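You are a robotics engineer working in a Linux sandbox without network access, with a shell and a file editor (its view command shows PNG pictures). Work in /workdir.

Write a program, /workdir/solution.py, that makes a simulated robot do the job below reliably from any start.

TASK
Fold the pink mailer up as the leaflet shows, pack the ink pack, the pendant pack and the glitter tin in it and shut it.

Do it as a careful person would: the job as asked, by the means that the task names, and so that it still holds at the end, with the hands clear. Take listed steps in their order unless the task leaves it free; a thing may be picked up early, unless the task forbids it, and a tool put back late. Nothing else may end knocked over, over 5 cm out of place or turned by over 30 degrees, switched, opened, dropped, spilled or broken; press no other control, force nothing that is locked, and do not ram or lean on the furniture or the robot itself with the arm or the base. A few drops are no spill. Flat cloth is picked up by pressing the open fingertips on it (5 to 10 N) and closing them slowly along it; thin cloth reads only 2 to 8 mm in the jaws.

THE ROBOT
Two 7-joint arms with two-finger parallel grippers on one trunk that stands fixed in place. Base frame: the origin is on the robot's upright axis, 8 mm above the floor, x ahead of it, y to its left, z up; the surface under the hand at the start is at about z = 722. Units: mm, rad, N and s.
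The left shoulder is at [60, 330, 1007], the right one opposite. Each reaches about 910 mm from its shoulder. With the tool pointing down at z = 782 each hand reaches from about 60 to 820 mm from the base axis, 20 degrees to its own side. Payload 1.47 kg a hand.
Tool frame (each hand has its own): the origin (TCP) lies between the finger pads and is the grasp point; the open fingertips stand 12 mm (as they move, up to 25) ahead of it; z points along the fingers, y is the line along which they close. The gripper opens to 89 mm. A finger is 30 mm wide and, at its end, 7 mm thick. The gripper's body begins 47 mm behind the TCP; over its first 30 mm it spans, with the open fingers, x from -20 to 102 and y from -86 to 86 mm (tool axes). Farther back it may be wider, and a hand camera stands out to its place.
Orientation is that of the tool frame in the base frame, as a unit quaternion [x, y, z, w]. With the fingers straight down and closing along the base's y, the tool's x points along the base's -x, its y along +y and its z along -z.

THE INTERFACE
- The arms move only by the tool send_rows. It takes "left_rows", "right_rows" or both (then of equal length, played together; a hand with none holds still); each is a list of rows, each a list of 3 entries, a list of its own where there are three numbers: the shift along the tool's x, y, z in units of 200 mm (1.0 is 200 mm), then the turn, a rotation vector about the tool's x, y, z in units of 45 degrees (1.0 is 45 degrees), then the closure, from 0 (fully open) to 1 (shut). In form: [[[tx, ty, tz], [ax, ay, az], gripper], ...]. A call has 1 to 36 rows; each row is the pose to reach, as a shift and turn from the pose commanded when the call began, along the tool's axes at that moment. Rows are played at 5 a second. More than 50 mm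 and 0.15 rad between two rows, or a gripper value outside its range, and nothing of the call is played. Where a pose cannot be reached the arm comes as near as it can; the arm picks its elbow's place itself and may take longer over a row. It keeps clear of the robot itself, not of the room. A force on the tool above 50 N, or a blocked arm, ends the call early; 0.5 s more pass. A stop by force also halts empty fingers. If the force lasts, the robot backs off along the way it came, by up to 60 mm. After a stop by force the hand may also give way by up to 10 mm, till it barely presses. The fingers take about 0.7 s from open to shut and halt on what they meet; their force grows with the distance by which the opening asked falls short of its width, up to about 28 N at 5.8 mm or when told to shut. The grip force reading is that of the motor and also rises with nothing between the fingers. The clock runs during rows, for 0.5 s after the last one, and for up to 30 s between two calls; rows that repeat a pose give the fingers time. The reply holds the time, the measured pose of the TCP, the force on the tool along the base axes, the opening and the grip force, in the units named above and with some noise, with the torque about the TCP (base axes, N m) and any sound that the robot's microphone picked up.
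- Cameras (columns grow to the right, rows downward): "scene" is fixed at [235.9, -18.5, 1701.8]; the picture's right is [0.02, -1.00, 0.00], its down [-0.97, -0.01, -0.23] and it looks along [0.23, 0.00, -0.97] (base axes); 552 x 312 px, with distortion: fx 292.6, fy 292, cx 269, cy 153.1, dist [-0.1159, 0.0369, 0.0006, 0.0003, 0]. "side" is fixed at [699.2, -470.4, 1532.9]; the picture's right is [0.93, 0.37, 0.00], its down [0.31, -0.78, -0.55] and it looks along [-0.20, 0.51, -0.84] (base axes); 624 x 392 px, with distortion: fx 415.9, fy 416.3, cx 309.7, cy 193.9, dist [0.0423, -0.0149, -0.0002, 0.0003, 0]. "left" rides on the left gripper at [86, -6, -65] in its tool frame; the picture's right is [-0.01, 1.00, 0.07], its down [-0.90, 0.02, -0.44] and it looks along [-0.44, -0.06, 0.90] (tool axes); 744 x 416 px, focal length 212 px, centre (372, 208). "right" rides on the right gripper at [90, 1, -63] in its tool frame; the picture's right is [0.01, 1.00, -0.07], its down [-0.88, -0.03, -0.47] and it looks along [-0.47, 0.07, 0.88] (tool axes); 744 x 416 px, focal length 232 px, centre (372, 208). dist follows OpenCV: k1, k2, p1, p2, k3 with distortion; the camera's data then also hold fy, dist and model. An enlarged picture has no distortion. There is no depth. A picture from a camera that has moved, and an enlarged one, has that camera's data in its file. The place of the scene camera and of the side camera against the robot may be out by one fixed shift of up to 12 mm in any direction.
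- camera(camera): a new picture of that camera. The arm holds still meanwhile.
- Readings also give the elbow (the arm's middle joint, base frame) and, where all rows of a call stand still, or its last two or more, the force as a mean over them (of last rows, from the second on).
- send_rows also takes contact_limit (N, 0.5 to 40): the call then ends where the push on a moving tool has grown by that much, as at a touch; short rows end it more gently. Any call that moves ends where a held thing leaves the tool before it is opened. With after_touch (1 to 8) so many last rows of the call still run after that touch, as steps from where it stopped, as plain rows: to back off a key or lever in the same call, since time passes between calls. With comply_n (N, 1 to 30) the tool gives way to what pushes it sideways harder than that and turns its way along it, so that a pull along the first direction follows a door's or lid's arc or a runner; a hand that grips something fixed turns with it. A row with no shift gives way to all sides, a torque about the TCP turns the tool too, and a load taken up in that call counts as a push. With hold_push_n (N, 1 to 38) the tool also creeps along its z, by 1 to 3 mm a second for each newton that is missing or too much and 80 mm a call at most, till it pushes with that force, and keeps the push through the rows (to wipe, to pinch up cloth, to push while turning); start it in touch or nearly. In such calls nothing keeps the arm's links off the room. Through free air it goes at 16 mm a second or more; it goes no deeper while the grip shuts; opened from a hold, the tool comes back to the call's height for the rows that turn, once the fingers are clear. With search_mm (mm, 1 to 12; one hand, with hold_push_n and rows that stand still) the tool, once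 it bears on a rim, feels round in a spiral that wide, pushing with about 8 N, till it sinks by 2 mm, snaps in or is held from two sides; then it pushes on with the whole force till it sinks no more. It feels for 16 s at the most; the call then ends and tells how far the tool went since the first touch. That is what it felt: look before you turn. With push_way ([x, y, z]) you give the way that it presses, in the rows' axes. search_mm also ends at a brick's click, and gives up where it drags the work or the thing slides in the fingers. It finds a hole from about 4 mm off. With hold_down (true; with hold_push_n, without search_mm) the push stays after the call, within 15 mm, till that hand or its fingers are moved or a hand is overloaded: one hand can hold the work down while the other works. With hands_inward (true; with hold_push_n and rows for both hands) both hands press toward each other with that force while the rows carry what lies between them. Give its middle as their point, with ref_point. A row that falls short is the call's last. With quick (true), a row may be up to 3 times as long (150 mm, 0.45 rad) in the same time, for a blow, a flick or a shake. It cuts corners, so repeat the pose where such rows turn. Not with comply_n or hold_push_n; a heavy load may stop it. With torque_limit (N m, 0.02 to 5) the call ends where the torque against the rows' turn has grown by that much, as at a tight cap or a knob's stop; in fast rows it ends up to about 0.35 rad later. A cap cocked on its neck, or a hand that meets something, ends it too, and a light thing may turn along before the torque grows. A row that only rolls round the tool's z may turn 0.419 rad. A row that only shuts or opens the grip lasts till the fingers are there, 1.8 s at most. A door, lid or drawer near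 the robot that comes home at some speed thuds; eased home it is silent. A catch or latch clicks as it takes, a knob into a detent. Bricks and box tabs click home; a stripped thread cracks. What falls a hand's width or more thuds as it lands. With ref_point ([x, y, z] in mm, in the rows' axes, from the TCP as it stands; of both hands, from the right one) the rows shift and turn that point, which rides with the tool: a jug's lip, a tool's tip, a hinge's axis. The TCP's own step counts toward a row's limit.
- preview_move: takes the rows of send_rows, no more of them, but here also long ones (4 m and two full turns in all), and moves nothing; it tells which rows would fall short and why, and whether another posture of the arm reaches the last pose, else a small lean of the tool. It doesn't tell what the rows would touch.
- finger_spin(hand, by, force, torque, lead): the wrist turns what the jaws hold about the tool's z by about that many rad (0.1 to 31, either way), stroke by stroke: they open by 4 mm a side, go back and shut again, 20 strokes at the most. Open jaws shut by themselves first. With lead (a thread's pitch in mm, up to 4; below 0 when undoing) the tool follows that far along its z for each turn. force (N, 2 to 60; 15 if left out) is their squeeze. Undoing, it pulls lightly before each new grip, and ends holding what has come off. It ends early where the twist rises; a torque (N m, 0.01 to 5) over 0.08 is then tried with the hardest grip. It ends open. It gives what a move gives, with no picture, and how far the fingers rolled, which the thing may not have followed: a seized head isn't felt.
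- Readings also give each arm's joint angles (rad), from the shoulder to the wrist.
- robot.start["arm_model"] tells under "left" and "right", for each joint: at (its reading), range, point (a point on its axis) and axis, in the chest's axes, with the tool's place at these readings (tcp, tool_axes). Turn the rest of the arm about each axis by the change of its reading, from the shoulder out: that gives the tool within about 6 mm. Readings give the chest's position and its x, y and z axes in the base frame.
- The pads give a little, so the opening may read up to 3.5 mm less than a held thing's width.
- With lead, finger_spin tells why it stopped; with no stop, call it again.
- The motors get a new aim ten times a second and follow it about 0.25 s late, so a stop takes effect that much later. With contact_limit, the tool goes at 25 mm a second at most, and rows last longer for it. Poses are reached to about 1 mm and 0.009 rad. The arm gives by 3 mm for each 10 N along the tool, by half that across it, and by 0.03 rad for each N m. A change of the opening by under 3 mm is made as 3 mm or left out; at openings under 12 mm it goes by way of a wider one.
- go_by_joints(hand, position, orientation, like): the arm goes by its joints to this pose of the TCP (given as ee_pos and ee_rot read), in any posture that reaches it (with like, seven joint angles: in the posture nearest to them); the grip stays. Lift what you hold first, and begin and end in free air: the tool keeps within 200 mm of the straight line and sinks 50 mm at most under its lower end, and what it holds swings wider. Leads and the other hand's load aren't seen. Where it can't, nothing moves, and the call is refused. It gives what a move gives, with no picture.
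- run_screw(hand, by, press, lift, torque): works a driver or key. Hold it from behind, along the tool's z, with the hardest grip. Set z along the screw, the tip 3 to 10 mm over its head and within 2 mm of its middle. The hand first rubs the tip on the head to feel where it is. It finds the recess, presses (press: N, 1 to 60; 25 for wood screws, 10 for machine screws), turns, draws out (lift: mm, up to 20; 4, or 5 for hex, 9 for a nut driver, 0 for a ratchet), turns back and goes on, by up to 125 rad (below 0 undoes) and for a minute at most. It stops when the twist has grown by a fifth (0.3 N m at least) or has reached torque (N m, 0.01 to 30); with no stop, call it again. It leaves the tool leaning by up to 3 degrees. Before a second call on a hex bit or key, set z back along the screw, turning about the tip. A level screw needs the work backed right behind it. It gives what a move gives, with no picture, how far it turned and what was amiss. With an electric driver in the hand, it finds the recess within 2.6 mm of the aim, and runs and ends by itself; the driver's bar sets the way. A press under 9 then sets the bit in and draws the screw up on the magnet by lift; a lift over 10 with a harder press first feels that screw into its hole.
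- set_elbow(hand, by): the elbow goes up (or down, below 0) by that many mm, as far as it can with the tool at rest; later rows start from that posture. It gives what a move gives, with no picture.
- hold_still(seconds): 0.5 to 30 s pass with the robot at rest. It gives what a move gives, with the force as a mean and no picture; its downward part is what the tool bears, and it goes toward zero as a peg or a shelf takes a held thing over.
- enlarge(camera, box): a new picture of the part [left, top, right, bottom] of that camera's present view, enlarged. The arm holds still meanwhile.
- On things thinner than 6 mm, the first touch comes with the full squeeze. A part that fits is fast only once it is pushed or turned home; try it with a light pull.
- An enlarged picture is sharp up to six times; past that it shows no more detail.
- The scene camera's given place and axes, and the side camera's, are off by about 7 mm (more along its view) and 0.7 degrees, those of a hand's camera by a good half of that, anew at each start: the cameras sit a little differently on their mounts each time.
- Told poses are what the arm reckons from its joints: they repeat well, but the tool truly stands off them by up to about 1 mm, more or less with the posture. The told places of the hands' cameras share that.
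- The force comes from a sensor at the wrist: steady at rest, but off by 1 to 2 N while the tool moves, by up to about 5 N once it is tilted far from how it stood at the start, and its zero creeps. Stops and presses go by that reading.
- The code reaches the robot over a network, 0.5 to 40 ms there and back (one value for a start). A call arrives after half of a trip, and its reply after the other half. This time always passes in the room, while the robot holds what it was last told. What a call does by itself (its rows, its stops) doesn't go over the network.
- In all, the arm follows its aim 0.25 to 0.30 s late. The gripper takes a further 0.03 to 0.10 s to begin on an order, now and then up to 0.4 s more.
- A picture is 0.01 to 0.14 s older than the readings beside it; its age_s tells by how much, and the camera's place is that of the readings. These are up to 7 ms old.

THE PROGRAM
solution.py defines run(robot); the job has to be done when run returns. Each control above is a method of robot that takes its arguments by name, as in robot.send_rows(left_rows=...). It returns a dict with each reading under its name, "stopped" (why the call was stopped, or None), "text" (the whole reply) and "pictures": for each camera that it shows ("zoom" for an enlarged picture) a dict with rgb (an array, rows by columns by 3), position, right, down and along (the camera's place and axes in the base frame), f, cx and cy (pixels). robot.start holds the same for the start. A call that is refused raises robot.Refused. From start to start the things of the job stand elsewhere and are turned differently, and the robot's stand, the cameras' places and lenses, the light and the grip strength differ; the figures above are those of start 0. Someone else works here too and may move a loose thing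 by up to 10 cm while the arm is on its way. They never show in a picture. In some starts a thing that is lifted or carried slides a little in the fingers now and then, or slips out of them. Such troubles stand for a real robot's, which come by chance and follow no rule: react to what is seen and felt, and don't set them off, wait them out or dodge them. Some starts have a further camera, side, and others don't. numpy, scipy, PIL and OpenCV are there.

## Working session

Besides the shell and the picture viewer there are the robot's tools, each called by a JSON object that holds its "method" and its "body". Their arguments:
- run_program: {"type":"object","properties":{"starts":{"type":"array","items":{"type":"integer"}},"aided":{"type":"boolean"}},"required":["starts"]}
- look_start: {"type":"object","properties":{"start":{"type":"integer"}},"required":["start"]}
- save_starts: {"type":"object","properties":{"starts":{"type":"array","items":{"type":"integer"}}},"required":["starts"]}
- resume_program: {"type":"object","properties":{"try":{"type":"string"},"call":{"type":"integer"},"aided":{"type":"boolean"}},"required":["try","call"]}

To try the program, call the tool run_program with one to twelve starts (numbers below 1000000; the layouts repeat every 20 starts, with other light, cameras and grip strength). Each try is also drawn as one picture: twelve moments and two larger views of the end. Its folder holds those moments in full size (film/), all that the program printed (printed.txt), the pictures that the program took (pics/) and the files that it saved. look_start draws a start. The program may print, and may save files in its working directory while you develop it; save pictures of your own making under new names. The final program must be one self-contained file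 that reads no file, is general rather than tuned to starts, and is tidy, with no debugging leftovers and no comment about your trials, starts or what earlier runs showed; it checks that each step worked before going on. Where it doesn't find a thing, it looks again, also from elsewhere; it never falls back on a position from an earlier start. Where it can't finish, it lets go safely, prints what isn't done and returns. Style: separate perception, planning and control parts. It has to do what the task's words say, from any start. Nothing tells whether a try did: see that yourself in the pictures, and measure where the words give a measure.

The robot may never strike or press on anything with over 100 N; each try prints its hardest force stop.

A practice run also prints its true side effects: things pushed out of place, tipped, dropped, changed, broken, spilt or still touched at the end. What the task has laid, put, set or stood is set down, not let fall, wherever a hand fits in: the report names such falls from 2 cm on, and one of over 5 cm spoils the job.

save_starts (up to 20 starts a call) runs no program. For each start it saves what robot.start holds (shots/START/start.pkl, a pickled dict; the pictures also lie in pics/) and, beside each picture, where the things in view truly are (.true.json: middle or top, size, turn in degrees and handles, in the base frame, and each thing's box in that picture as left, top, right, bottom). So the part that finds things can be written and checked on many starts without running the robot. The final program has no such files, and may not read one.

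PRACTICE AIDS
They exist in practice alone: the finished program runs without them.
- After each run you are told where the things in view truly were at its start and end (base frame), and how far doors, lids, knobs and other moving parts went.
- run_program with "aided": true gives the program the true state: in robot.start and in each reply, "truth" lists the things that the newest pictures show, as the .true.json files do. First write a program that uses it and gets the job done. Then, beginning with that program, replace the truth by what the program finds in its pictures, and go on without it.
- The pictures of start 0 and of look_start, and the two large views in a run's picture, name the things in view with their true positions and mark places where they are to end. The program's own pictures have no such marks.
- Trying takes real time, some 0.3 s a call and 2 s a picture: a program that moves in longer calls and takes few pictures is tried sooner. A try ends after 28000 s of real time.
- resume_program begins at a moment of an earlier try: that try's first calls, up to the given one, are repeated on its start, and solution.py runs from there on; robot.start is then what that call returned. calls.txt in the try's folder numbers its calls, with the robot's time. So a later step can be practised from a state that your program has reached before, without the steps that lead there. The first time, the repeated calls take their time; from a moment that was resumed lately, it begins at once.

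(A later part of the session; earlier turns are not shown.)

{"method": "run_program", "body": {"starts": [2,4,5,6,7,8,9,10], "aided": true}}

```text
start 2: the program ran to its end; ended at 544 s after 402 calls; force stops 0; side effects: none; picture: runs/043_start2/film.png
truly, at the start (base frame, mm): pink mailer middle [429.0, -29.0, 737.0], turned -86.0 degrees; ink pack middle [585.0, -261.0, 744.0], turned 98.0 degrees; pink mailer inside top [433.0, -29.0, 739.0], turned -86.0 degrees; pendant pack middle [714.0, 229.0, 745.0], turned 152.0 degrees; glitter tin middle [590.0, 226.0, 744.0], turned -133.0 degrees; pink mailer left inner wall middle [413.0, 192.0, 737.0], turned to 0.0 degrees (shut 90.0, open 0.0); pink mailer left wall top middle [415.0, 155.0, 737.0], turned to 0.0 degrees (shut 90.0, open 0.0); pink mailer left back ear middle [522.0, 121.0, 737.0], turned to 0.0 degrees (shut 90.0, open 0.0); pink mailer left outer wall middle [418.0, 118.0, 737.0], turned to 0.0 degrees (shut 90.0, open 0.0); pink mailer right front ear middle [336.0, -179.0, 737.0], turned to -0.0 degrees (shut 90.0, open 0.0); pink mailer front wall middle [324.0, -37.0, 737.0], turned to 0.0 degrees (shut 90.0, open 0.0); pink mailer right outer wall middle [440.0, -176.0, 737.0], turned to 0.0 degrees (shut 90.0, open 0.0); pink mailer left lid wing middle [630.0, 114.0, 737.0], turned to 0.0 degrees (shut 90.0, open 0.0); pink mailer left front ear middle [315.0, 105.0, 737.0], turned to -0.0 degrees (shut 90.0, open 0.0); pink mailer right wall top middle [443.0, -213.0, 737.0], turned to 0.0 degrees (shut 90.0, open 0.0); pink mailer right inner wall middle [446.0, -250.0, 737.0], turned to 0.0 degrees (shut 90.0, open 0.0)
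truly, at the end (base frame, mm): pink mailer middle [466.0, -14.0, 737.0], turned -86.0 degrees; ink pack middle [463.0, -50.0, 747.0], turned 5.0 degrees; pink mailer inside top [470.0, -13.0, 739.0], turned -86.0 degrees; pendant pack middle [493.0, 24.0, 748.0], turned -176.0 degrees; glitter tin middle [436.0, 21.0, 747.0], turned -129.0 degrees; pink mailer left wall top middle [458.0, 96.0, 806.0], turned to 88.2 degrees (shut 90.0, open 0.0); pink mailer right wall top middle [475.0, -123.0, 805.0], turned to 91.0 degrees (shut 90.0, open 0.0); pink mailer left outer wall middle [457.0, 100.0, 772.0], turned to 89.6 degrees (shut 90.0, open 0.0); pink mailer right outer wall middle [475.0, -127.0, 772.0], turned to 89.6 degrees (shut 90.0, open 0.0); pink mailer left inner wall middle [458.0, 93.0, 772.0], turned to 91.2 degrees (shut 90.0, open 0.0); pink mailer left lid wing middle [458.0, 84.0, 778.0], turned to 99.4 degrees (shut 90.0, open 0.0); pink mailer right front ear middle [436.0, -126.0, 771.0], turned to 89.6 degrees (shut 90.0, open 0.0); pink mailer right inner wall middle [475.0, -120.0, 772.0], turned to 88.4 degrees (shut 90.0, open 0.0); pink mailer left back ear middle [496.0, 99.0, 770.0], turned to 89.6 degrees (shut 90.0, open 0.0); pink mailer right lid wing middle [473.0, -112.0, 778.0], turned to 98.1 degrees (shut 90.0, open 0.0); pink mailer left front ear middle [418.0, 93.0, 771.0], turned to 89.6 degrees (shut 90.0, open 0.0)
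truly, parts that move: pink mailer left inner wall turns from 90 (shut) to 0 (open) degrees: 0 at the start, 0 to 106.1 on the way, 91.2 at the end; pink mailer left wall top turns from 90 (shut) to 0 (open) degrees: 0 at the start, 0 to 89.9 on the way, 88.2 at the end; pink mailer left back ear turns from 90 (shut) to 0 (open) degrees: 0 at the start, -9.6 to 91.5 on the way, 89.6 at the end; pink mailer left outer wall turns from 90 (shut) to 0 (open) degrees: 0 at the start, 0 to 90.4 on the way, 89.6 at the end; pink mailer right front ear turns from 90 (shut) to 0 (open) degrees: -0 at the start, -12.3 to 90 on the way, 89.6 at the end; pink mailer front wall turns from 90 (shut) to 0 (open) degrees: 0 at the start, 0 to 141.8 on the way, 89.2 at the end; pink mailer right outer wall turns from 90 (shut) to 0 (open) degrees: 0 at the start, 0 to 90.4 on the way, 89.6 at the end; pink mailer left lid wing turns from 90 (shut) to 0 (open) degrees: 0 at the start, 0 to 166.8 on the way, 99.4 at the end
The mailer is folded, packed and shut.

start 4: the program ran to its end; ended at 550 s after 408 calls; force stops 0; side effects: none; picture: runs/043_start4/film.png
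truly, at the start (base frame, mm): pink mailer middle [388.0, 39.0, 727.0], turned -99.0 degrees; ink pack middle [688.0, -196.0, 735.0], turned -159.0 degrees; pink mailer inside top [392.0, 39.0, 729.0], turned -99.0 degrees; pendant pack middle [757.0, 174.0, 734.0], turned -101.0 degrees; glitter tin middle [656.0, 224.0, 734.0], turned -130.0 degrees; pink mailer left wall top middle [418.0, 222.0, 727.0], turned to 0.0 degrees (shut 90.0, open 0.0); pink mailer left outer wall middle [412.0, 185.0, 727.0], turned to 0.0 degrees (shut 90.0, open 0.0); pink mailer left inner wall middle [424.0, 258.0, 727.0], turned to 0.0 degrees (shut 90.0, open 0.0); pink mailer left front ear middle [309.0, 197.0, 727.0], turned to -0.0 degrees (shut 90.0, open 0.0); pink mailer right back ear middle [468.0, -118.0, 727.0], turned to 0.0 degrees (shut 90.0, open 0.0); pink mailer left back ear middle [514.0, 163.0, 727.0], turned to 0.0 degrees (shut 90.0, open 0.0); pink mailer right wall top middle [359.0, -143.0, 727.0], turned to 0.0 degrees (shut 90.0, open 0.0); pink mailer right inner wall middle [353.0, -179.0, 727.0], turned to 0.0 degrees (shut 90.0, open 0.0); pink mailer right outer wall middle [365.0, -106.0, 727.0], turned to 0.0 degrees (shut 90.0, open 0.0); pink mailer right lid wing middle [576.0, -121.0, 727.0], turned to 0.0 degrees (shut 90.0, open 0.0); pink mailer front wall middle [285.0, 56.0, 727.0], turned to 0.0 degrees (shut 90.0, open 0.0)
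truly, at the end (base frame, mm): pink mailer middle [421.0, 32.0, 727.0], turned -96.0 degrees; ink pack middle [414.0, -5.0, 738.0], turned 175.0 degrees; pink mailer inside top [425.0, 32.0, 729.0], turned -96.0 degrees; pendant pack middle [453.0, 64.0, 737.0], turned -94.0 degrees; glitter tin middle [396.0, 72.0, 737.0], turned -60.0 degrees; pink mailer right wall top middle [410.0, -78.0, 796.0], turned to 90.2 degrees (shut 90.0, open 0.0); pink mailer left wall top middle [432.0, 142.0, 796.0], turned to 90.0 degrees (shut 90.0, open 0.0); pink mailer right outer wall middle [410.0, -81.0, 762.0], turned to 89.6 degrees (shut 90.0, open 0.0); pink mailer left outer wall middle [432.0, 145.0, 762.0], turned to 89.6 degrees (shut 90.0, open 0.0); pink mailer right lid wing middle [411.0, -68.0, 767.0], turned to 93.3 degrees (shut 90.0, open 0.0); pink mailer right inner wall middle [411.0, -74.0, 762.0], turned to 89.2 degrees (shut 90.0, open 0.0); pink mailer left front ear middle [393.0, 145.0, 761.0], turned to 89.6 degrees (shut 90.0, open 0.0); pink mailer right front ear middle [371.0, -74.0, 761.0], turned to 89.6 degrees (shut 90.0, open 0.0); pink mailer right back ear middle [449.0, -81.0, 760.0], turned to 89.6 degrees (shut 90.0, open 0.0); pink mailer left inner wall middle [431.0, 138.0, 762.0], turned to 89.4 degrees (shut 90.0, open 0.0); pink mailer left lid wing middle [430.0, 130.0, 768.0], turned to 98.3 degrees (shut 90.0, open 0.0)
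truly, parts that move: pink mailer left wall top turns from 90 (shut) to 0 (open) degrees: 0 at the start, -0.2 to 90.2 on the way, 90 at the end; pink mailer left outer wall turns from 90 (shut) to 0 (open) degrees: 0 at the start, -0.1 to 90.4 on the way, 89.6 at the end; pink mailer left inner wall turns from 90 (shut) to 0 (open) degrees: 0 at the start, 0 to 108.5 on the way, 89.4 at the end; pink mailer left front ear turns from 90 (shut) to 0 (open) degrees: -0 at the start, -11.7 to 90 on the way, 89.6 at the end; pink mailer right back ear turns from 90 (shut) to 0 (open) degrees: 0 at the start, -11 to 91.7 on the way, 89.6 at the end; pink mailer left back ear turns from 90 (shut) to 0 (open) degrees: 0 at the start, -11 to 90 on the way, 89.6 at the end; pink mailer right wall top turns from 90 (shut) to 0 (open) degrees: 0 at the start, 0 to 92.3 on the way, 90.2 at the end; pink mailer right inner wall turns from 90 (shut) to 0 (open) degrees: 0 at the start, 0 to 107.2 on the way, 89.2 at the end
The mailer is folded, packed and shut.

start 5: the program ran to its end; ended at 545 s after 400 calls; force stops 0; side effects: none; picture: runs/043_start5/film.png
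truly, at the start (base frame, mm): pink mailer middle [405.0, -71.0, 737.0], turned -91.0 degrees; ink pack middle [552.0, -334.0, 744.0], turned -53.0 degrees; pink mailer inside top [409.0, -71.0, 738.0], turned -91.0 degrees; pendant pack middle [633.0, 235.0, 744.0], turned 128.0 degrees; glitter tin middle [505.0, 194.0, 744.0], turned -177.0 degrees; pink mailer left inner wall middle [407.0, 151.0, 737.0], turned to 0.0 degrees (shut 90.0, open 0.0); pink mailer left wall top middle [406.0, 114.0, 737.0], turned to 0.0 degrees (shut 90.0, open 0.0); pink mailer left outer wall middle [406.0, 77.0, 737.0], turned to 0.0 degrees (shut 90.0, open 0.0); pink mailer left back ear middle [510.0, 71.0, 737.0], turned to 0.0 degrees (shut 90.0, open 0.0); pink mailer left front ear middle [302.0, 73.0, 737.0], turned to -0.0 degrees (shut 90.0, open 0.0); pink mailer right outer wall middle [403.0, -218.0, 737.0], turned to 0.0 degrees (shut 90.0, open 0.0); pink mailer right back ear middle [508.0, -214.0, 737.0], turned to 0.0 degrees (shut 90.0, open 0.0); pink mailer right wall top middle [403.0, -255.0, 737.0], turned to 0.0 degrees (shut 90.0, open 0.0); pink mailer back wall middle [510.0, -72.0, 737.0], turned to -0.0 degrees (shut 90.0, open 0.0); pink mailer right inner wall middle [403.0, -292.0, 737.0], turned to 0.0 degrees (shut 90.0, open 0.0); pink mailer left lid wing middle [617.0, 55.0, 737.0], turned to 0.0 degrees (shut 90.0, open 0.0)
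truly, at the end (base frame, mm): pink mailer middle [461.0, -62.0, 737.0], turned -86.0 degrees; ink pack middle [457.0, -101.0, 747.0], turned -177.0 degrees; pink mailer inside top [465.0, -62.0, 738.0], turned -86.0 degrees; pendant pack middle [469.0, -23.0, 747.0], turned -176.0 degrees; glitter tin middle [423.0, -26.0, 756.0], turned -158.0 degrees; pink mailer left wall top middle [454.0, 48.0, 805.0], turned to 88.4 degrees (shut 90.0, open 0.0); pink mailer right wall top middle [468.0, -172.0, 805.0], turned to 92.3 degrees (shut 90.0, open 0.0); pink mailer left outer wall middle [454.0, 51.0, 771.0], turned to 89.6 degrees (shut 90.0, open 0.0); pink mailer left inner wall middle [455.0, 44.0, 772.0], turned to 91.0 degrees (shut 90.0, open 0.0); pink mailer left lid wing middle [455.0, 35.0, 777.0], turned to 100.8 degrees (shut 90.0, open 0.0); pink mailer left front ear middle [415.0, 45.0, 770.0], turned to 89.6 degrees (shut 90.0, open 0.0); pink mailer left back ear middle [493.0, 50.0, 769.0], turned to 89.6 degrees (shut 90.0, open 0.0); pink mailer right outer wall middle [468.0, -176.0, 771.0], turned to 89.6 degrees (shut 90.0, open 0.0); pink mailer right front ear middle [429.0, -175.0, 770.0], turned to 89.6 degrees (shut 90.0, open 0.0); pink mailer right inner wall middle [468.0, -169.0, 771.0], turned to 87.1 degrees (shut 90.0, open 0.0); pink mailer right lid wing middle [467.0, -161.0, 777.0], turned to 97.1 degrees (shut 90.0, open 0.0)
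truly, parts that move: pink mailer left inner wall turns from 90 (shut) to 0 (open) degrees: 0 at the start, 0 to 109.7 on the way, 91 at the end; pink mailer left wall top turns from 90 (shut) to 0 (open) degrees: 0 at the start, 0 to 91 on the way, 88.4 at the end; pink mailer left outer wall turns from 90 (shut) to 0 (open) degrees: 0 at the start, 0 to 90.4 on the way, 89.6 at the end; pink mailer left back ear turns from 90 (shut) to 0 (open) degrees: 0 at the start, -10.2 to 90.9 on the way, 89.6 at the end; pink mailer left front ear turns from 90 (shut) to 0 (open) degrees: -0 at the start, -15.4 to 90 on the way, 89.6 at the end; pink mailer right outer wall turns from 90 (shut) to 0 (open) degrees: 0 at the start, -0.1 to 90.4 on the way, 89.6 at the end; pink mailer right back ear turns from 90 (shut) to 0 (open) degrees: 0 at the start, -10.2 to 91.3 on the way, 89.6 at the end; pink mailer right wall top turns from 90 (shut) to 0 (open) degrees: 0 at the start, -0.2 to 96 on the way, 92.3 at the end
The mailer is folded, packed and shut.

start 6: the program ran to its end; ended at 559 s after 408 calls; force stops 0; side effects: none; picture: runs/043_start6/film.png
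truly, at the start (base frame, mm): pink mailer middle [397.0, 66.0, 737.0], turned -90.0 degrees; ink pack middle [738.0, -178.0, 745.0], turned 104.0 degrees; pink mailer inside top [401.0, 66.0, 739.0], turned -90.0 degrees; pendant pack middle [557.0, 277.0, 745.0], turned 175.0 degrees; glitter tin middle [688.0, 272.0, 744.0], turned -73.0 degrees; pink mailer left inner wall middle [397.0, 287.0, 737.0], turned to 0.0 degrees (shut 90.0, open 0.0); pink mailer left wall top middle [397.0, 250.0, 737.0], turned to 0.0 degrees (shut 90.0, open 0.0); pink mailer right inner wall middle [397.0, -156.0, 737.0], turned to 0.0 degrees (shut 90.0, open 0.0); pink mailer right wall top middle [397.0, -119.0, 737.0], turned to 0.0 degrees (shut 90.0, open 0.0); pink mailer left back ear middle [502.0, 208.0, 737.0], turned to 0.0 degrees (shut 90.0, open 0.0); pink mailer left outer wall middle [397.0, 213.0, 737.0], turned to 0.0 degrees (shut 90.0, open 0.0); pink mailer right outer wall middle [397.0, -82.0, 737.0], turned to 0.0 degrees (shut 90.0, open 0.0); pink mailer right back ear middle [502.0, -77.0, 737.0], turned to 0.0 degrees (shut 90.0, open 0.0); pink mailer right front ear middle [293.0, -77.0, 737.0], turned to -0.0 degrees (shut 90.0, open 0.0); pink mailer left front ear middle [293.0, 208.0, 737.0], turned to -0.0 degrees (shut 90.0, open 0.0); pink mailer left lid wing middle [609.0, 193.0, 737.0], turned to 0.0 degrees (shut 90.0, open 0.0)
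truly, at the end (base frame, mm): pink mailer middle [431.0, 61.0, 737.0], turned -92.0 degrees; ink pack middle [426.0, 25.0, 748.0], turned 178.0 degrees; pink mailer inside top [435.0, 61.0, 739.0], turned -92.0 degrees; pendant pack middle [458.0, 94.0, 748.0], turned 179.0 degrees; glitter tin middle [401.0, 98.0, 747.0], turned 15.0 degrees; pink mailer right wall top middle [428.0, -49.0, 806.0], turned to 88.3 degrees (shut 90.0, open 0.0); pink mailer left wall top middle [435.0, 171.0, 805.0], turned to 91.6 degrees (shut 90.0, open 0.0); pink mailer right outer wall middle [427.0, -52.0, 772.0], turned to 89.6 degrees (shut 90.0, open 0.0); pink mailer right inner wall middle [428.0, -45.0, 772.0], turned to 91.1 degrees (shut 90.0, open 0.0); pink mailer left outer wall middle [435.0, 175.0, 772.0], turned to 89.6 degrees (shut 90.0, open 0.0); pink mailer right lid wing middle [427.0, -36.0, 778.0], turned to 101.5 degrees (shut 90.0, open 0.0); pink mailer right front ear middle [388.0, -48.0, 771.0], turned to 89.6 degrees (shut 90.0, open 0.0); pink mailer right back ear middle [466.0, -50.0, 770.0], turned to 89.6 degrees (shut 90.0, open 0.0); pink mailer left inner wall middle [435.0, 168.0, 772.0], turned to 87.7 degrees (shut 90.0, open 0.0); pink mailer left front ear middle [395.0, 173.0, 771.0], turned to 89.6 degrees (shut 90.0, open 0.0); pink mailer left lid wing middle [434.0, 160.0, 778.0], turned to 96.8 degrees (shut 90.0, open 0.0)
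truly, parts that move: pink mailer left inner wall turns from 90 (shut) to 0 (open) degrees: 0 at the start, 0 to 109 on the way, 87.7 at the end; pink mailer left wall top turns from 90 (shut) to 0 (open) degrees: 0 at the start, -0.2 to 98.1 on the way, 91.6 at the end; pink mailer right inner wall turns from 90 (shut) to 0 (open) degrees: 0 at the start, 0 to 108.8 on the way, 91.1 at the end; pink mailer right wall top turns from 90 (shut) to 0 (open) degrees: 0 at the start, 0 to 89.7 on the way, 88.3 at the end; pink mailer left back ear turns from 90 (shut) to 0 (open) degrees: 0 at the start, -11.1 to 90 on the way, 89.6 at the end; pink mailer left outer wall turns from 90 (shut) to 0 (open) degrees: 0 at the start, -0.1 to 90.4 on the way, 89.6 at the end; pink mailer right outer wall turns from 90 (shut) to 0 (open) degrees: 0 at the start, 0 to 90.4 on the way, 89.6 at the end; pink mailer right back ear turns from 90 (shut) to 0 (open) degrees: 0 at the start, -11.1 to 91.7 on the way, 89.6 at the end
The mailer is folded, packed and shut.

start 7: the program ran to its end; ended at 542 s after 407 calls; force stops 0; side effects: none; picture: runs/043_start7/film.png
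truly, at the start (base frame, mm): pink mailer middle [442.0, -100.0, 736.0], turned -92.0 degrees; ink pack middle [680.0, -333.0, 743.0], turned 154.0 degrees; pink mailer inside top [446.0, -101.0, 737.0], turned -92.0 degrees; pendant pack middle [616.0, 115.0, 743.0], turned -86.0 degrees; glitter tin middle [725.0, 161.0, 743.0], turned 100.0 degrees; pink mailer right back ear middle [540.0, -247.0, 736.0], turned to 0.0 degrees (shut 90.0, open 0.0); pink mailer right lid wing middle [647.0, -237.0, 736.0], turned to 0.0 degrees (shut 90.0, open 0.0); pink mailer right wall top middle [434.0, -285.0, 736.0], turned to 0.0 degrees (shut 90.0, open 0.0); pink mailer left wall top middle [449.0, 84.0, 736.0], turned to 0.0 degrees (shut 90.0, open 0.0); pink mailer left inner wall middle [451.0, 121.0, 736.0], turned to 0.0 degrees (shut 90.0, open 0.0); pink mailer right inner wall middle [432.0, -322.0, 736.0], turned to 0.0 degrees (shut 90.0, open 0.0); pink mailer right outer wall middle [435.0, -248.0, 736.0], turned to 0.0 degrees (shut 90.0, open 0.0); pink mailer left outer wall middle [448.0, 47.0, 736.0], turned to 0.0 degrees (shut 90.0, open 0.0); pink mailer left back ear middle [552.0, 37.0, 736.0], turned to 0.0 degrees (shut 90.0, open 0.0); pink mailer back wall middle [547.0, -105.0, 736.0], turned to -0.0 degrees (shut 90.0, open 0.0); pink mailer left front ear middle [344.0, 46.0, 736.0], turned to -0.0 degrees (shut 90.0, open 0.0)
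truly, at the end (base frame, mm): pink mailer middle [467.0, -99.0, 736.0], turned -87.0 degrees; ink pack middle [463.0, -136.0, 746.0], turned -177.0 degrees; pink mailer inside top [471.0, -99.0, 737.0], turned -87.0 degrees; pendant pack middle [494.0, -62.0, 746.0], turned 93.0 degrees; glitter tin middle [438.0, -64.0, 746.0], turned -152.0 degrees; pink mailer left wall top middle [462.0, 11.0, 804.0], turned to 87.8 degrees (shut 90.0, open 0.0); pink mailer right wall top middle [473.0, -209.0, 804.0], turned to 92.9 degrees (shut 90.0, open 0.0); pink mailer left outer wall middle [462.0, 14.0, 770.0], turned to 89.6 degrees (shut 90.0, open 0.0); pink mailer left inner wall middle [462.0, 7.0, 771.0], turned to 91.6 degrees (shut 90.0, open 0.0); pink mailer right outer wall middle [473.0, -212.0, 770.0], turned to 89.6 degrees (shut 90.0, open 0.0); pink mailer left lid wing middle [462.0, -2.0, 776.0], turned to 101.4 degrees (shut 90.0, open 0.0); pink mailer left front ear middle [422.0, 9.0, 769.0], turned to 89.6 degrees (shut 90.0, open 0.0); pink mailer left back ear middle [500.0, 13.0, 768.0], turned to 89.6 degrees (shut 90.0, open 0.0); pink mailer right front ear middle [433.0, -211.0, 769.0], turned to 89.6 degrees (shut 90.0, open 0.0); pink mailer right inner wall middle [472.0, -205.0, 770.0], turned to 86.5 degrees (shut 90.0, open 0.0); pink mailer right lid wing middle [471.0, -198.0, 776.0], turned to 97.1 degrees (shut 90.0, open 0.0)
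truly, parts that move: pink mailer right back ear turns from 90 (shut) to 0 (open) degrees: 0 at the start, -10.2 to 91.5 on the way, 89.6 at the end; pink mailer right lid wing turns from 90 (shut) to 0 (open) degrees: 0 at the start, -14.6 to 168.1 on the way, 97.1 at the end; pink mailer right wall top turns from 90 (shut) to 0 (open) degrees: 0 at the start, -0.2 to 93 on the way, 92.9 at the end; pink mailer left wall top turns from 90 (shut) to 0 (open) degrees: 0 at the start, 0 to 89 on the way, 87.8 at the end; pink mailer left inner wall turns from 90 (shut) to 0 (open) degrees: 0 at the start, 0 to 109.3 on the way, 91.6 at the end; pink mailer right inner wall turns from 90 (shut) to 0 (open) degrees: 0 at the start, 0 to 109 on the way, 86.5 at the end; pink mailer right outer wall turns from 90 (shut) to 0 (open) degrees: 0 at the start, 0 to 90.4 on the way, 89.6 at the end; pink mailer left outer wall turns from 90 (shut) to 0 (open) degrees: 0 at the start, 0 to 90.4 on the way, 89.6 at the end
The mailer is folded, packed and shut.

start 8: the program ran to its end; ended at 573 s after 432 calls; force stops 0; side effects: none; picture: runs/043_start8/film.png
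truly, at the start (base frame, mm): pink mailer middle [439.0, -40.0, 724.0], turned -75.0 degrees; ink pack middle [661.0, -257.0, 731.0], turned -140.0 degrees; pink mailer inside top [443.0, -39.0, 725.0], turned -75.0 degrees; pendant pack middle [613.0, 269.0, 731.0], turned -39.0 degrees; glitter tin middle [520.0, 209.0, 730.0], turned -141.0 degrees; pink mailer right outer wall middle [476.0, -183.0, 724.0], turned to 0.0 degrees (shut 90.0, open 0.0); pink mailer right wall top middle [486.0, -219.0, 724.0], turned to 0.0 degrees (shut 90.0, open 0.0); pink mailer right front ear middle [374.0, -204.0, 724.0], turned to -0.0 degrees (shut 90.0, open 0.0); pink mailer left inner wall middle [384.0, 175.0, 724.0], turned to 0.0 degrees (shut 90.0, open 0.0); pink mailer left wall top middle [393.0, 139.0, 724.0], turned to 0.0 degrees (shut 90.0, open 0.0); pink mailer front wall middle [338.0, -66.0, 724.0], turned to 0.0 degrees (shut 90.0, open 0.0); pink mailer right inner wall middle [495.0, -254.0, 724.0], turned to 0.0 degrees (shut 90.0, open 0.0); pink mailer left outer wall middle [402.0, 103.0, 724.0], turned to 0.0 degrees (shut 90.0, open 0.0); pink mailer right back ear middle [576.0, -152.0, 724.0], turned to 0.0 degrees (shut 90.0, open 0.0); pink mailer left back ear middle [505.0, 124.0, 724.0], turned to 0.0 degrees (shut 90.0, open 0.0); pink mailer back wall middle [542.0, -13.0, 724.0], turned to -0.0 degrees (shut 90.0, open 0.0)
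truly, at the end (base frame, mm): pink mailer middle [468.0, -29.0, 724.0], turned -88.0 degrees; ink pack middle [464.0, -64.0, 734.0], turned -177.0 degrees; pink mailer inside top [472.0, -29.0, 725.0], turned -88.0 degrees; pendant pack middle [497.0, 7.0, 734.0], turned 2.0 degrees; glitter tin middle [439.0, 6.0, 733.0], turned -109.0 degrees; pink mailer left wall top middle [463.0, 81.0, 792.0], turned to 87.2 degrees (shut 90.0, open 0.0); pink mailer right wall top middle [472.0, -139.0, 792.0], turned to 90.6 degrees (shut 90.0, open 0.0); pink mailer left outer wall middle [463.0, 84.0, 758.0], turned to 89.6 degrees (shut 90.0, open 0.0); pink mailer right outer wall middle [472.0, -142.0, 758.0], turned to 89.6 degrees (shut 90.0, open 0.0); pink mailer left inner wall middle [464.0, 77.0, 759.0], turned to 92.2 degrees (shut 90.0, open 0.0); pink mailer right inner wall middle [472.0, -135.0, 758.0], turned to 88.8 degrees (shut 90.0, open 0.0); pink mailer left lid wing middle [463.0, 69.0, 764.0], turned to 99.2 degrees (shut 90.0, open 0.0); pink mailer left front ear middle [424.0, 80.0, 757.0], turned to 89.6 degrees (shut 90.0, open 0.0); pink mailer right front ear middle [432.0, -141.0, 757.0], turned to 89.6 degrees (shut 90.0, open 0.0); pink mailer right lid wing middle [471.0, -127.0, 764.0], turned to 99.1 degrees (shut 90.0, open 0.0); pink mailer left back ear middle [502.0, 82.0, 756.0], turned to 89.6 degrees (shut 90.0, open 0.0)
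truly, parts that move: pink mailer right outer wall turns from 90 (shut) to 0 (open) degrees: 0 at the start, -0.1 to 90.4 on the way, 89.6 at the end; pink mailer right wall top turns from 90 (shut) to 0 (open) degrees: 0 at the start, -0.2 to 90.6 on the way, 90.6 at the end; pink mailer right front ear turns from 90 (shut) to 0 (open) degrees: -0 at the start, -10.9 to 90 on the way, 89.6 at the end; pink mailer left inner wall turns from 90 (shut) to 0 (open) degrees: 0 at the start, 0 to 109 on the way, 92.2 at the end; pink mailer left wall top turns from 90 (shut) to 0 (open) degrees: 0 at the start, 0 to 88.6 on the way, 87.2 at the end; pink mailer front wall turns from 90 (shut) to 0 (open) degrees: 0 at the start, 0 to 141.1 on the way, 89.2 at the end; pink mailer right inner wall turns from 90 (shut) to 0 (open) degrees: 0 at the start, 0 to 109.1 on the way, 88.8 at the end; pink mailer left outer wall turns from 90 (shut) to 0 (open) degrees: 0 at the start, 0 to 90.4 on the way, 89.6 at the end
The mailer is folded, packed and shut.

start 9: the program ran to its end; ended at 548 s after 410 calls; force stops 0; side effects: none; picture: runs/043_start9/film.png
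truly, at the start (base frame, mm): pink mailer middle [450.0, 20.0, 732.0], turned -99.0 degrees; ink pack middle [539.0, -237.0, 739.0], turned -137.0 degrees; pink mailer inside top [454.0, 19.0, 734.0], turned -99.0 degrees; pendant pack middle [704.0, 254.0, 740.0], turned -129.0 degrees; glitter tin middle [634.0, 284.0, 739.0], turned 88.0 degrees; pink mailer right lid wing middle [639.0, -140.0, 732.0], turned to 0.0 degrees (shut 90.0, open 0.0); pink mailer right back ear middle [531.0, -137.0, 732.0], turned to 0.0 degrees (shut 90.0, open 0.0); pink mailer left inner wall middle [485.0, 239.0, 732.0], turned to 0.0 degrees (shut 90.0, open 0.0); pink mailer left wall top middle [479.0, 202.0, 732.0], turned to 0.0 degrees (shut 90.0, open 0.0); pink mailer lid middle [657.0, -13.0, 732.0], turned to -0.0 degrees (shut 90.0, open 0.0); pink mailer left outer wall middle [473.0, 165.0, 732.0], turned to 0.0 degrees (shut 90.0, open 0.0); pink mailer right wall top middle [421.0, -163.0, 732.0], turned to 0.0 degrees (shut 90.0, open 0.0); pink mailer right inner wall middle [416.0, -199.0, 732.0], turned to 0.0 degrees (shut 90.0, open 0.0); pink mailer right outer wall middle [427.0, -126.0, 732.0], turned to 0.0 degrees (shut 90.0, open 0.0); pink mailer left front ear middle [370.0, 177.0, 732.0], turned to -0.0 degrees (shut 90.0, open 0.0); pink mailer tuck flap middle [756.0, -29.0, 732.0], turned to -0.0 degrees (shut 90.0, open 0.0)
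truly, at the end (base frame, mm): pink mailer middle [469.0, 16.0, 732.0], turned -94.0 degrees; ink pack middle [462.0, -21.0, 742.0], turned 177.0 degrees; pink mailer inside top [473.0, 16.0, 734.0], turned -94.0 degrees; pendant pack middle [499.0, 49.0, 743.0], turned -93.0 degrees; glitter tin middle [441.0, 55.0, 742.0], turned 145.0 degrees; pink mailer right wall top middle [462.0, -94.0, 800.0], turned to 89.8 degrees (shut 90.0, open 0.0); pink mailer left wall top middle [476.0, 126.0, 800.0], turned to 91.4 degrees (shut 90.0, open 0.0); pink mailer right outer wall middle [462.0, -97.0, 767.0], turned to 89.6 degrees (shut 90.0, open 0.0); pink mailer left outer wall middle [476.0, 130.0, 767.0], turned to 89.6 degrees (shut 90.0, open 0.0); pink mailer right inner wall middle [462.0, -90.0, 767.0], turned to 89.6 degrees (shut 90.0, open 0.0); pink mailer left front ear middle [436.0, 129.0, 766.0], turned to 89.6 degrees (shut 90.0, open 0.0); pink mailer right lid wing middle [462.0, -81.0, 773.0], turned to 99.3 degrees (shut 90.0, open 0.0); pink mailer left inner wall middle [476.0, 122.0, 767.0], turned to 88.0 degrees (shut 90.0, open 0.0); pink mailer left lid wing middle [474.0, 114.0, 773.0], turned to 99.0 degrees (shut 90.0, open 0.0); pink mailer right front ear middle [423.0, -91.0, 766.0], turned to 89.6 degrees (shut 90.0, open 0.0); pink mailer right back ear middle [500.0, -96.0, 765.0], turned to 89.6 degrees (shut 90.0, open 0.0)
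truly, parts that move: pink mailer right lid wing turns from 90 (shut) to 0 (open) degrees: 0 at the start, 0 to 167 on the way, 99.3 at the end; pink mailer right back ear turns from 90 (shut) to 0 (open) degrees: 0 at the start, -10.3 to 90 on the way, 89.6 at the end; pink mailer left inner wall turns from 90 (shut) to 0 (open) degrees: 0 at the start, 0 to 109.3 on the way, 88 at the end; pink mailer left wall top turns from 90 (shut) to 0 (open) degrees: 0 at the start, -0.2 to 91.5 on the way, 91.4 at the end; pink mailer lid turns from 90 (shut) to 0 (open) degrees: -0 at the start, -1.1 to 90.8 on the way, 90.8 at the end; pink mailer left outer wall turns from 90 (shut) to 0 (open) degrees: 0 at the start, 0 to 90.4 on the way, 89.6 at the end; pink mailer right wall top turns from 90 (shut) to 0 (open) degrees: 0 at the start, 0 to 92.6 on the way, 89.8 at the end; pink mailer right inner wall turns from 90 (shut) to 0 (open) degrees: 0 at the start, 0 to 108.8 on the way, 89.6 at the end
The mailer is folded, packed and shut.

start 10: the program ran to its end; ended at 578 s after 431 calls; force stops 0; side effects: none; picture: runs/043_start10/film.png
truly, at the start (base frame, mm): pink mailer middle [432.0, 64.0, 738.0], turned -104.0 degrees; ink pack middle [494.0, -280.0, 745.0], turned 108.0 degrees; pink mailer inside top [436.0, 63.0, 740.0], turned -104.0 degrees; pendant pack middle [617.0, 237.0, 745.0], turned 105.0 degrees; glitter tin middle [691.0, 230.0, 745.0], turned 14.0 degrees; pink mailer right back ear middle [499.0, -99.0, 738.0], turned to 0.0 degrees (shut 90.0, open 0.0); pink mailer right wall top middle [387.0, -116.0, 738.0], turned to 0.0 degrees (shut 90.0, open 0.0); pink mailer right outer wall middle [396.0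, -79.0, 738.0], turned to 0.0 degrees (shut 90.0, open 0.0); pink mailer right inner wall middle [378.0, -151.0, 738.0], turned to 0.0 degrees (shut 90.0, open 0.0); pink mailer right lid wing middle [606.0, -111.0, 738.0], turned to 0.0 degrees (shut 90.0, open 0.0); pink mailer back wall middle [534.0, 38.0, 738.0], turned to -0.0 degrees (shut 90.0, open 0.0); pink mailer left front ear middle [365.0, 227.0, 738.0], turned to -0.0 degrees (shut 90.0, open 0.0); pink mailer left outer wall middle [467.0, 207.0, 738.0], turned to 0.0 degrees (shut 90.0, open 0.0); pink mailer left wall top middle [476.0, 243.0, 738.0], turned to 0.0 degrees (shut 90.0, open 0.0); pink mailer right front ear middle [296.0, -49.0, 738.0], turned to -0.0 degrees (shut 90.0, open 0.0); pink mailer lid middle [635.0, 13.0, 738.0], turned to -0.0 degrees (shut 90.0, open 0.0)
truly, at the end (base frame, mm): pink mailer middle [454.0, 55.0, 738.0], turned -94.0 degrees; ink pack middle [445.0, 18.0, 748.0], turned 176.0 degrees; pink mailer inside top [458.0, 55.0, 740.0], turned -94.0 degrees; pendant pack middle [485.0, 86.0, 748.0], turned 86.0 degrees; glitter tin middle [428.0, 93.0, 748.0], turned 25.0 degrees; pink mailer right wall top middle [446.0, -55.0, 806.0], turned to 87.3 degrees (shut 90.0, open 0.0); pink mailer left wall top middle [462.0, 165.0, 806.0], turned to 91.1 degrees (shut 90.0, open 0.0); pink mailer right outer wall middle [446.0, -58.0, 772.0], turned to 89.6 degrees (shut 90.0, open 0.0); pink mailer right inner wall middle [446.0, -51.0, 773.0], turned to 92.1 degrees (shut 90.0, open 0.0); pink mailer left outer wall middle [463.0, 168.0, 772.0], turned to 89.6 degrees (shut 90.0, open 0.0); pink mailer right lid wing middle [446.0, -42.0, 779.0], turned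 to 99.2 degrees (shut 90.0, open 0.0); pink mailer right back ear middle [484.0, -58.0, 770.0], turned to 89.6 degrees (shut 90.0, open 0.0); pink mailer right front ear middle [407.0, -52.0, 771.0], turned to 89.6 degrees (shut 90.0, open 0.0); pink mailer left front ear middle [423.0, 168.0, 771.0], turned to 89.6 degrees (shut 90.0, open 0.0); pink mailer left inner wall middle [462.0, 161.0, 773.0], turned to 88.3 degrees (shut 90.0, open 0.0); pink mailer left lid wing middle [461.0, 154.0, 778.0], turned to 97.2 degrees (shut 90.0, open 0.0)
truly, parts that move: pink mailer right back ear turns from 90 (shut) to 0 (open) degrees: 0 at the start, -10.5 to 90 on the way, 89.6 at the end; pink mailer right wall top turns from 90 (shut) to 0 (open) degrees: 0 at the start, 0 to 88.9 on the way, 87.3 at the end; pink mailer right outer wall turns from 90 (shut) to 0 (open) degrees: 0 at the start, 0 to 90.4 on the way, 89.6 at the end; pink mailer right inner wall turns from 90 (shut) to 0 (open) degrees: 0 at the start, 0 to 109.5 on the way, 92.1 at the end; pink mailer right lid wing turns from 90 (shut) to 0 (open) degrees: 0 at the start, 0 to 167 on the way, 99.2 at the end; pink mailer back wall turns from 90 (shut) to 0 (open) degrees: -0 at the start, -0 to 143 on the way, 91.1 at the end; pink mailer left front ear turns from 90 (shut) to 0 (open) degrees: -0 at the start, -10.9 to 90 on the way, 89.6 at the end; pink mailer left outer wall turns from 90 (shut) to 0 (open) degrees: 0 at the start, 0 to 90.4 on the way, 89.6 at the end
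The mailer is folded, packed and shut.
```

```bash
cd /workdir; ls; wc -l src/*; cp -r src src_043
```

```text
dev
pics
runs
shots
solution.py
src
src_039
src_041
start0
v
   66 src/00_base.py
  155 src/10_model.py
  309 src/20_perception.py
  266 src/30_planning.py
  201 src/40_control.py
  496 src/50_job.py
 1493 total
```

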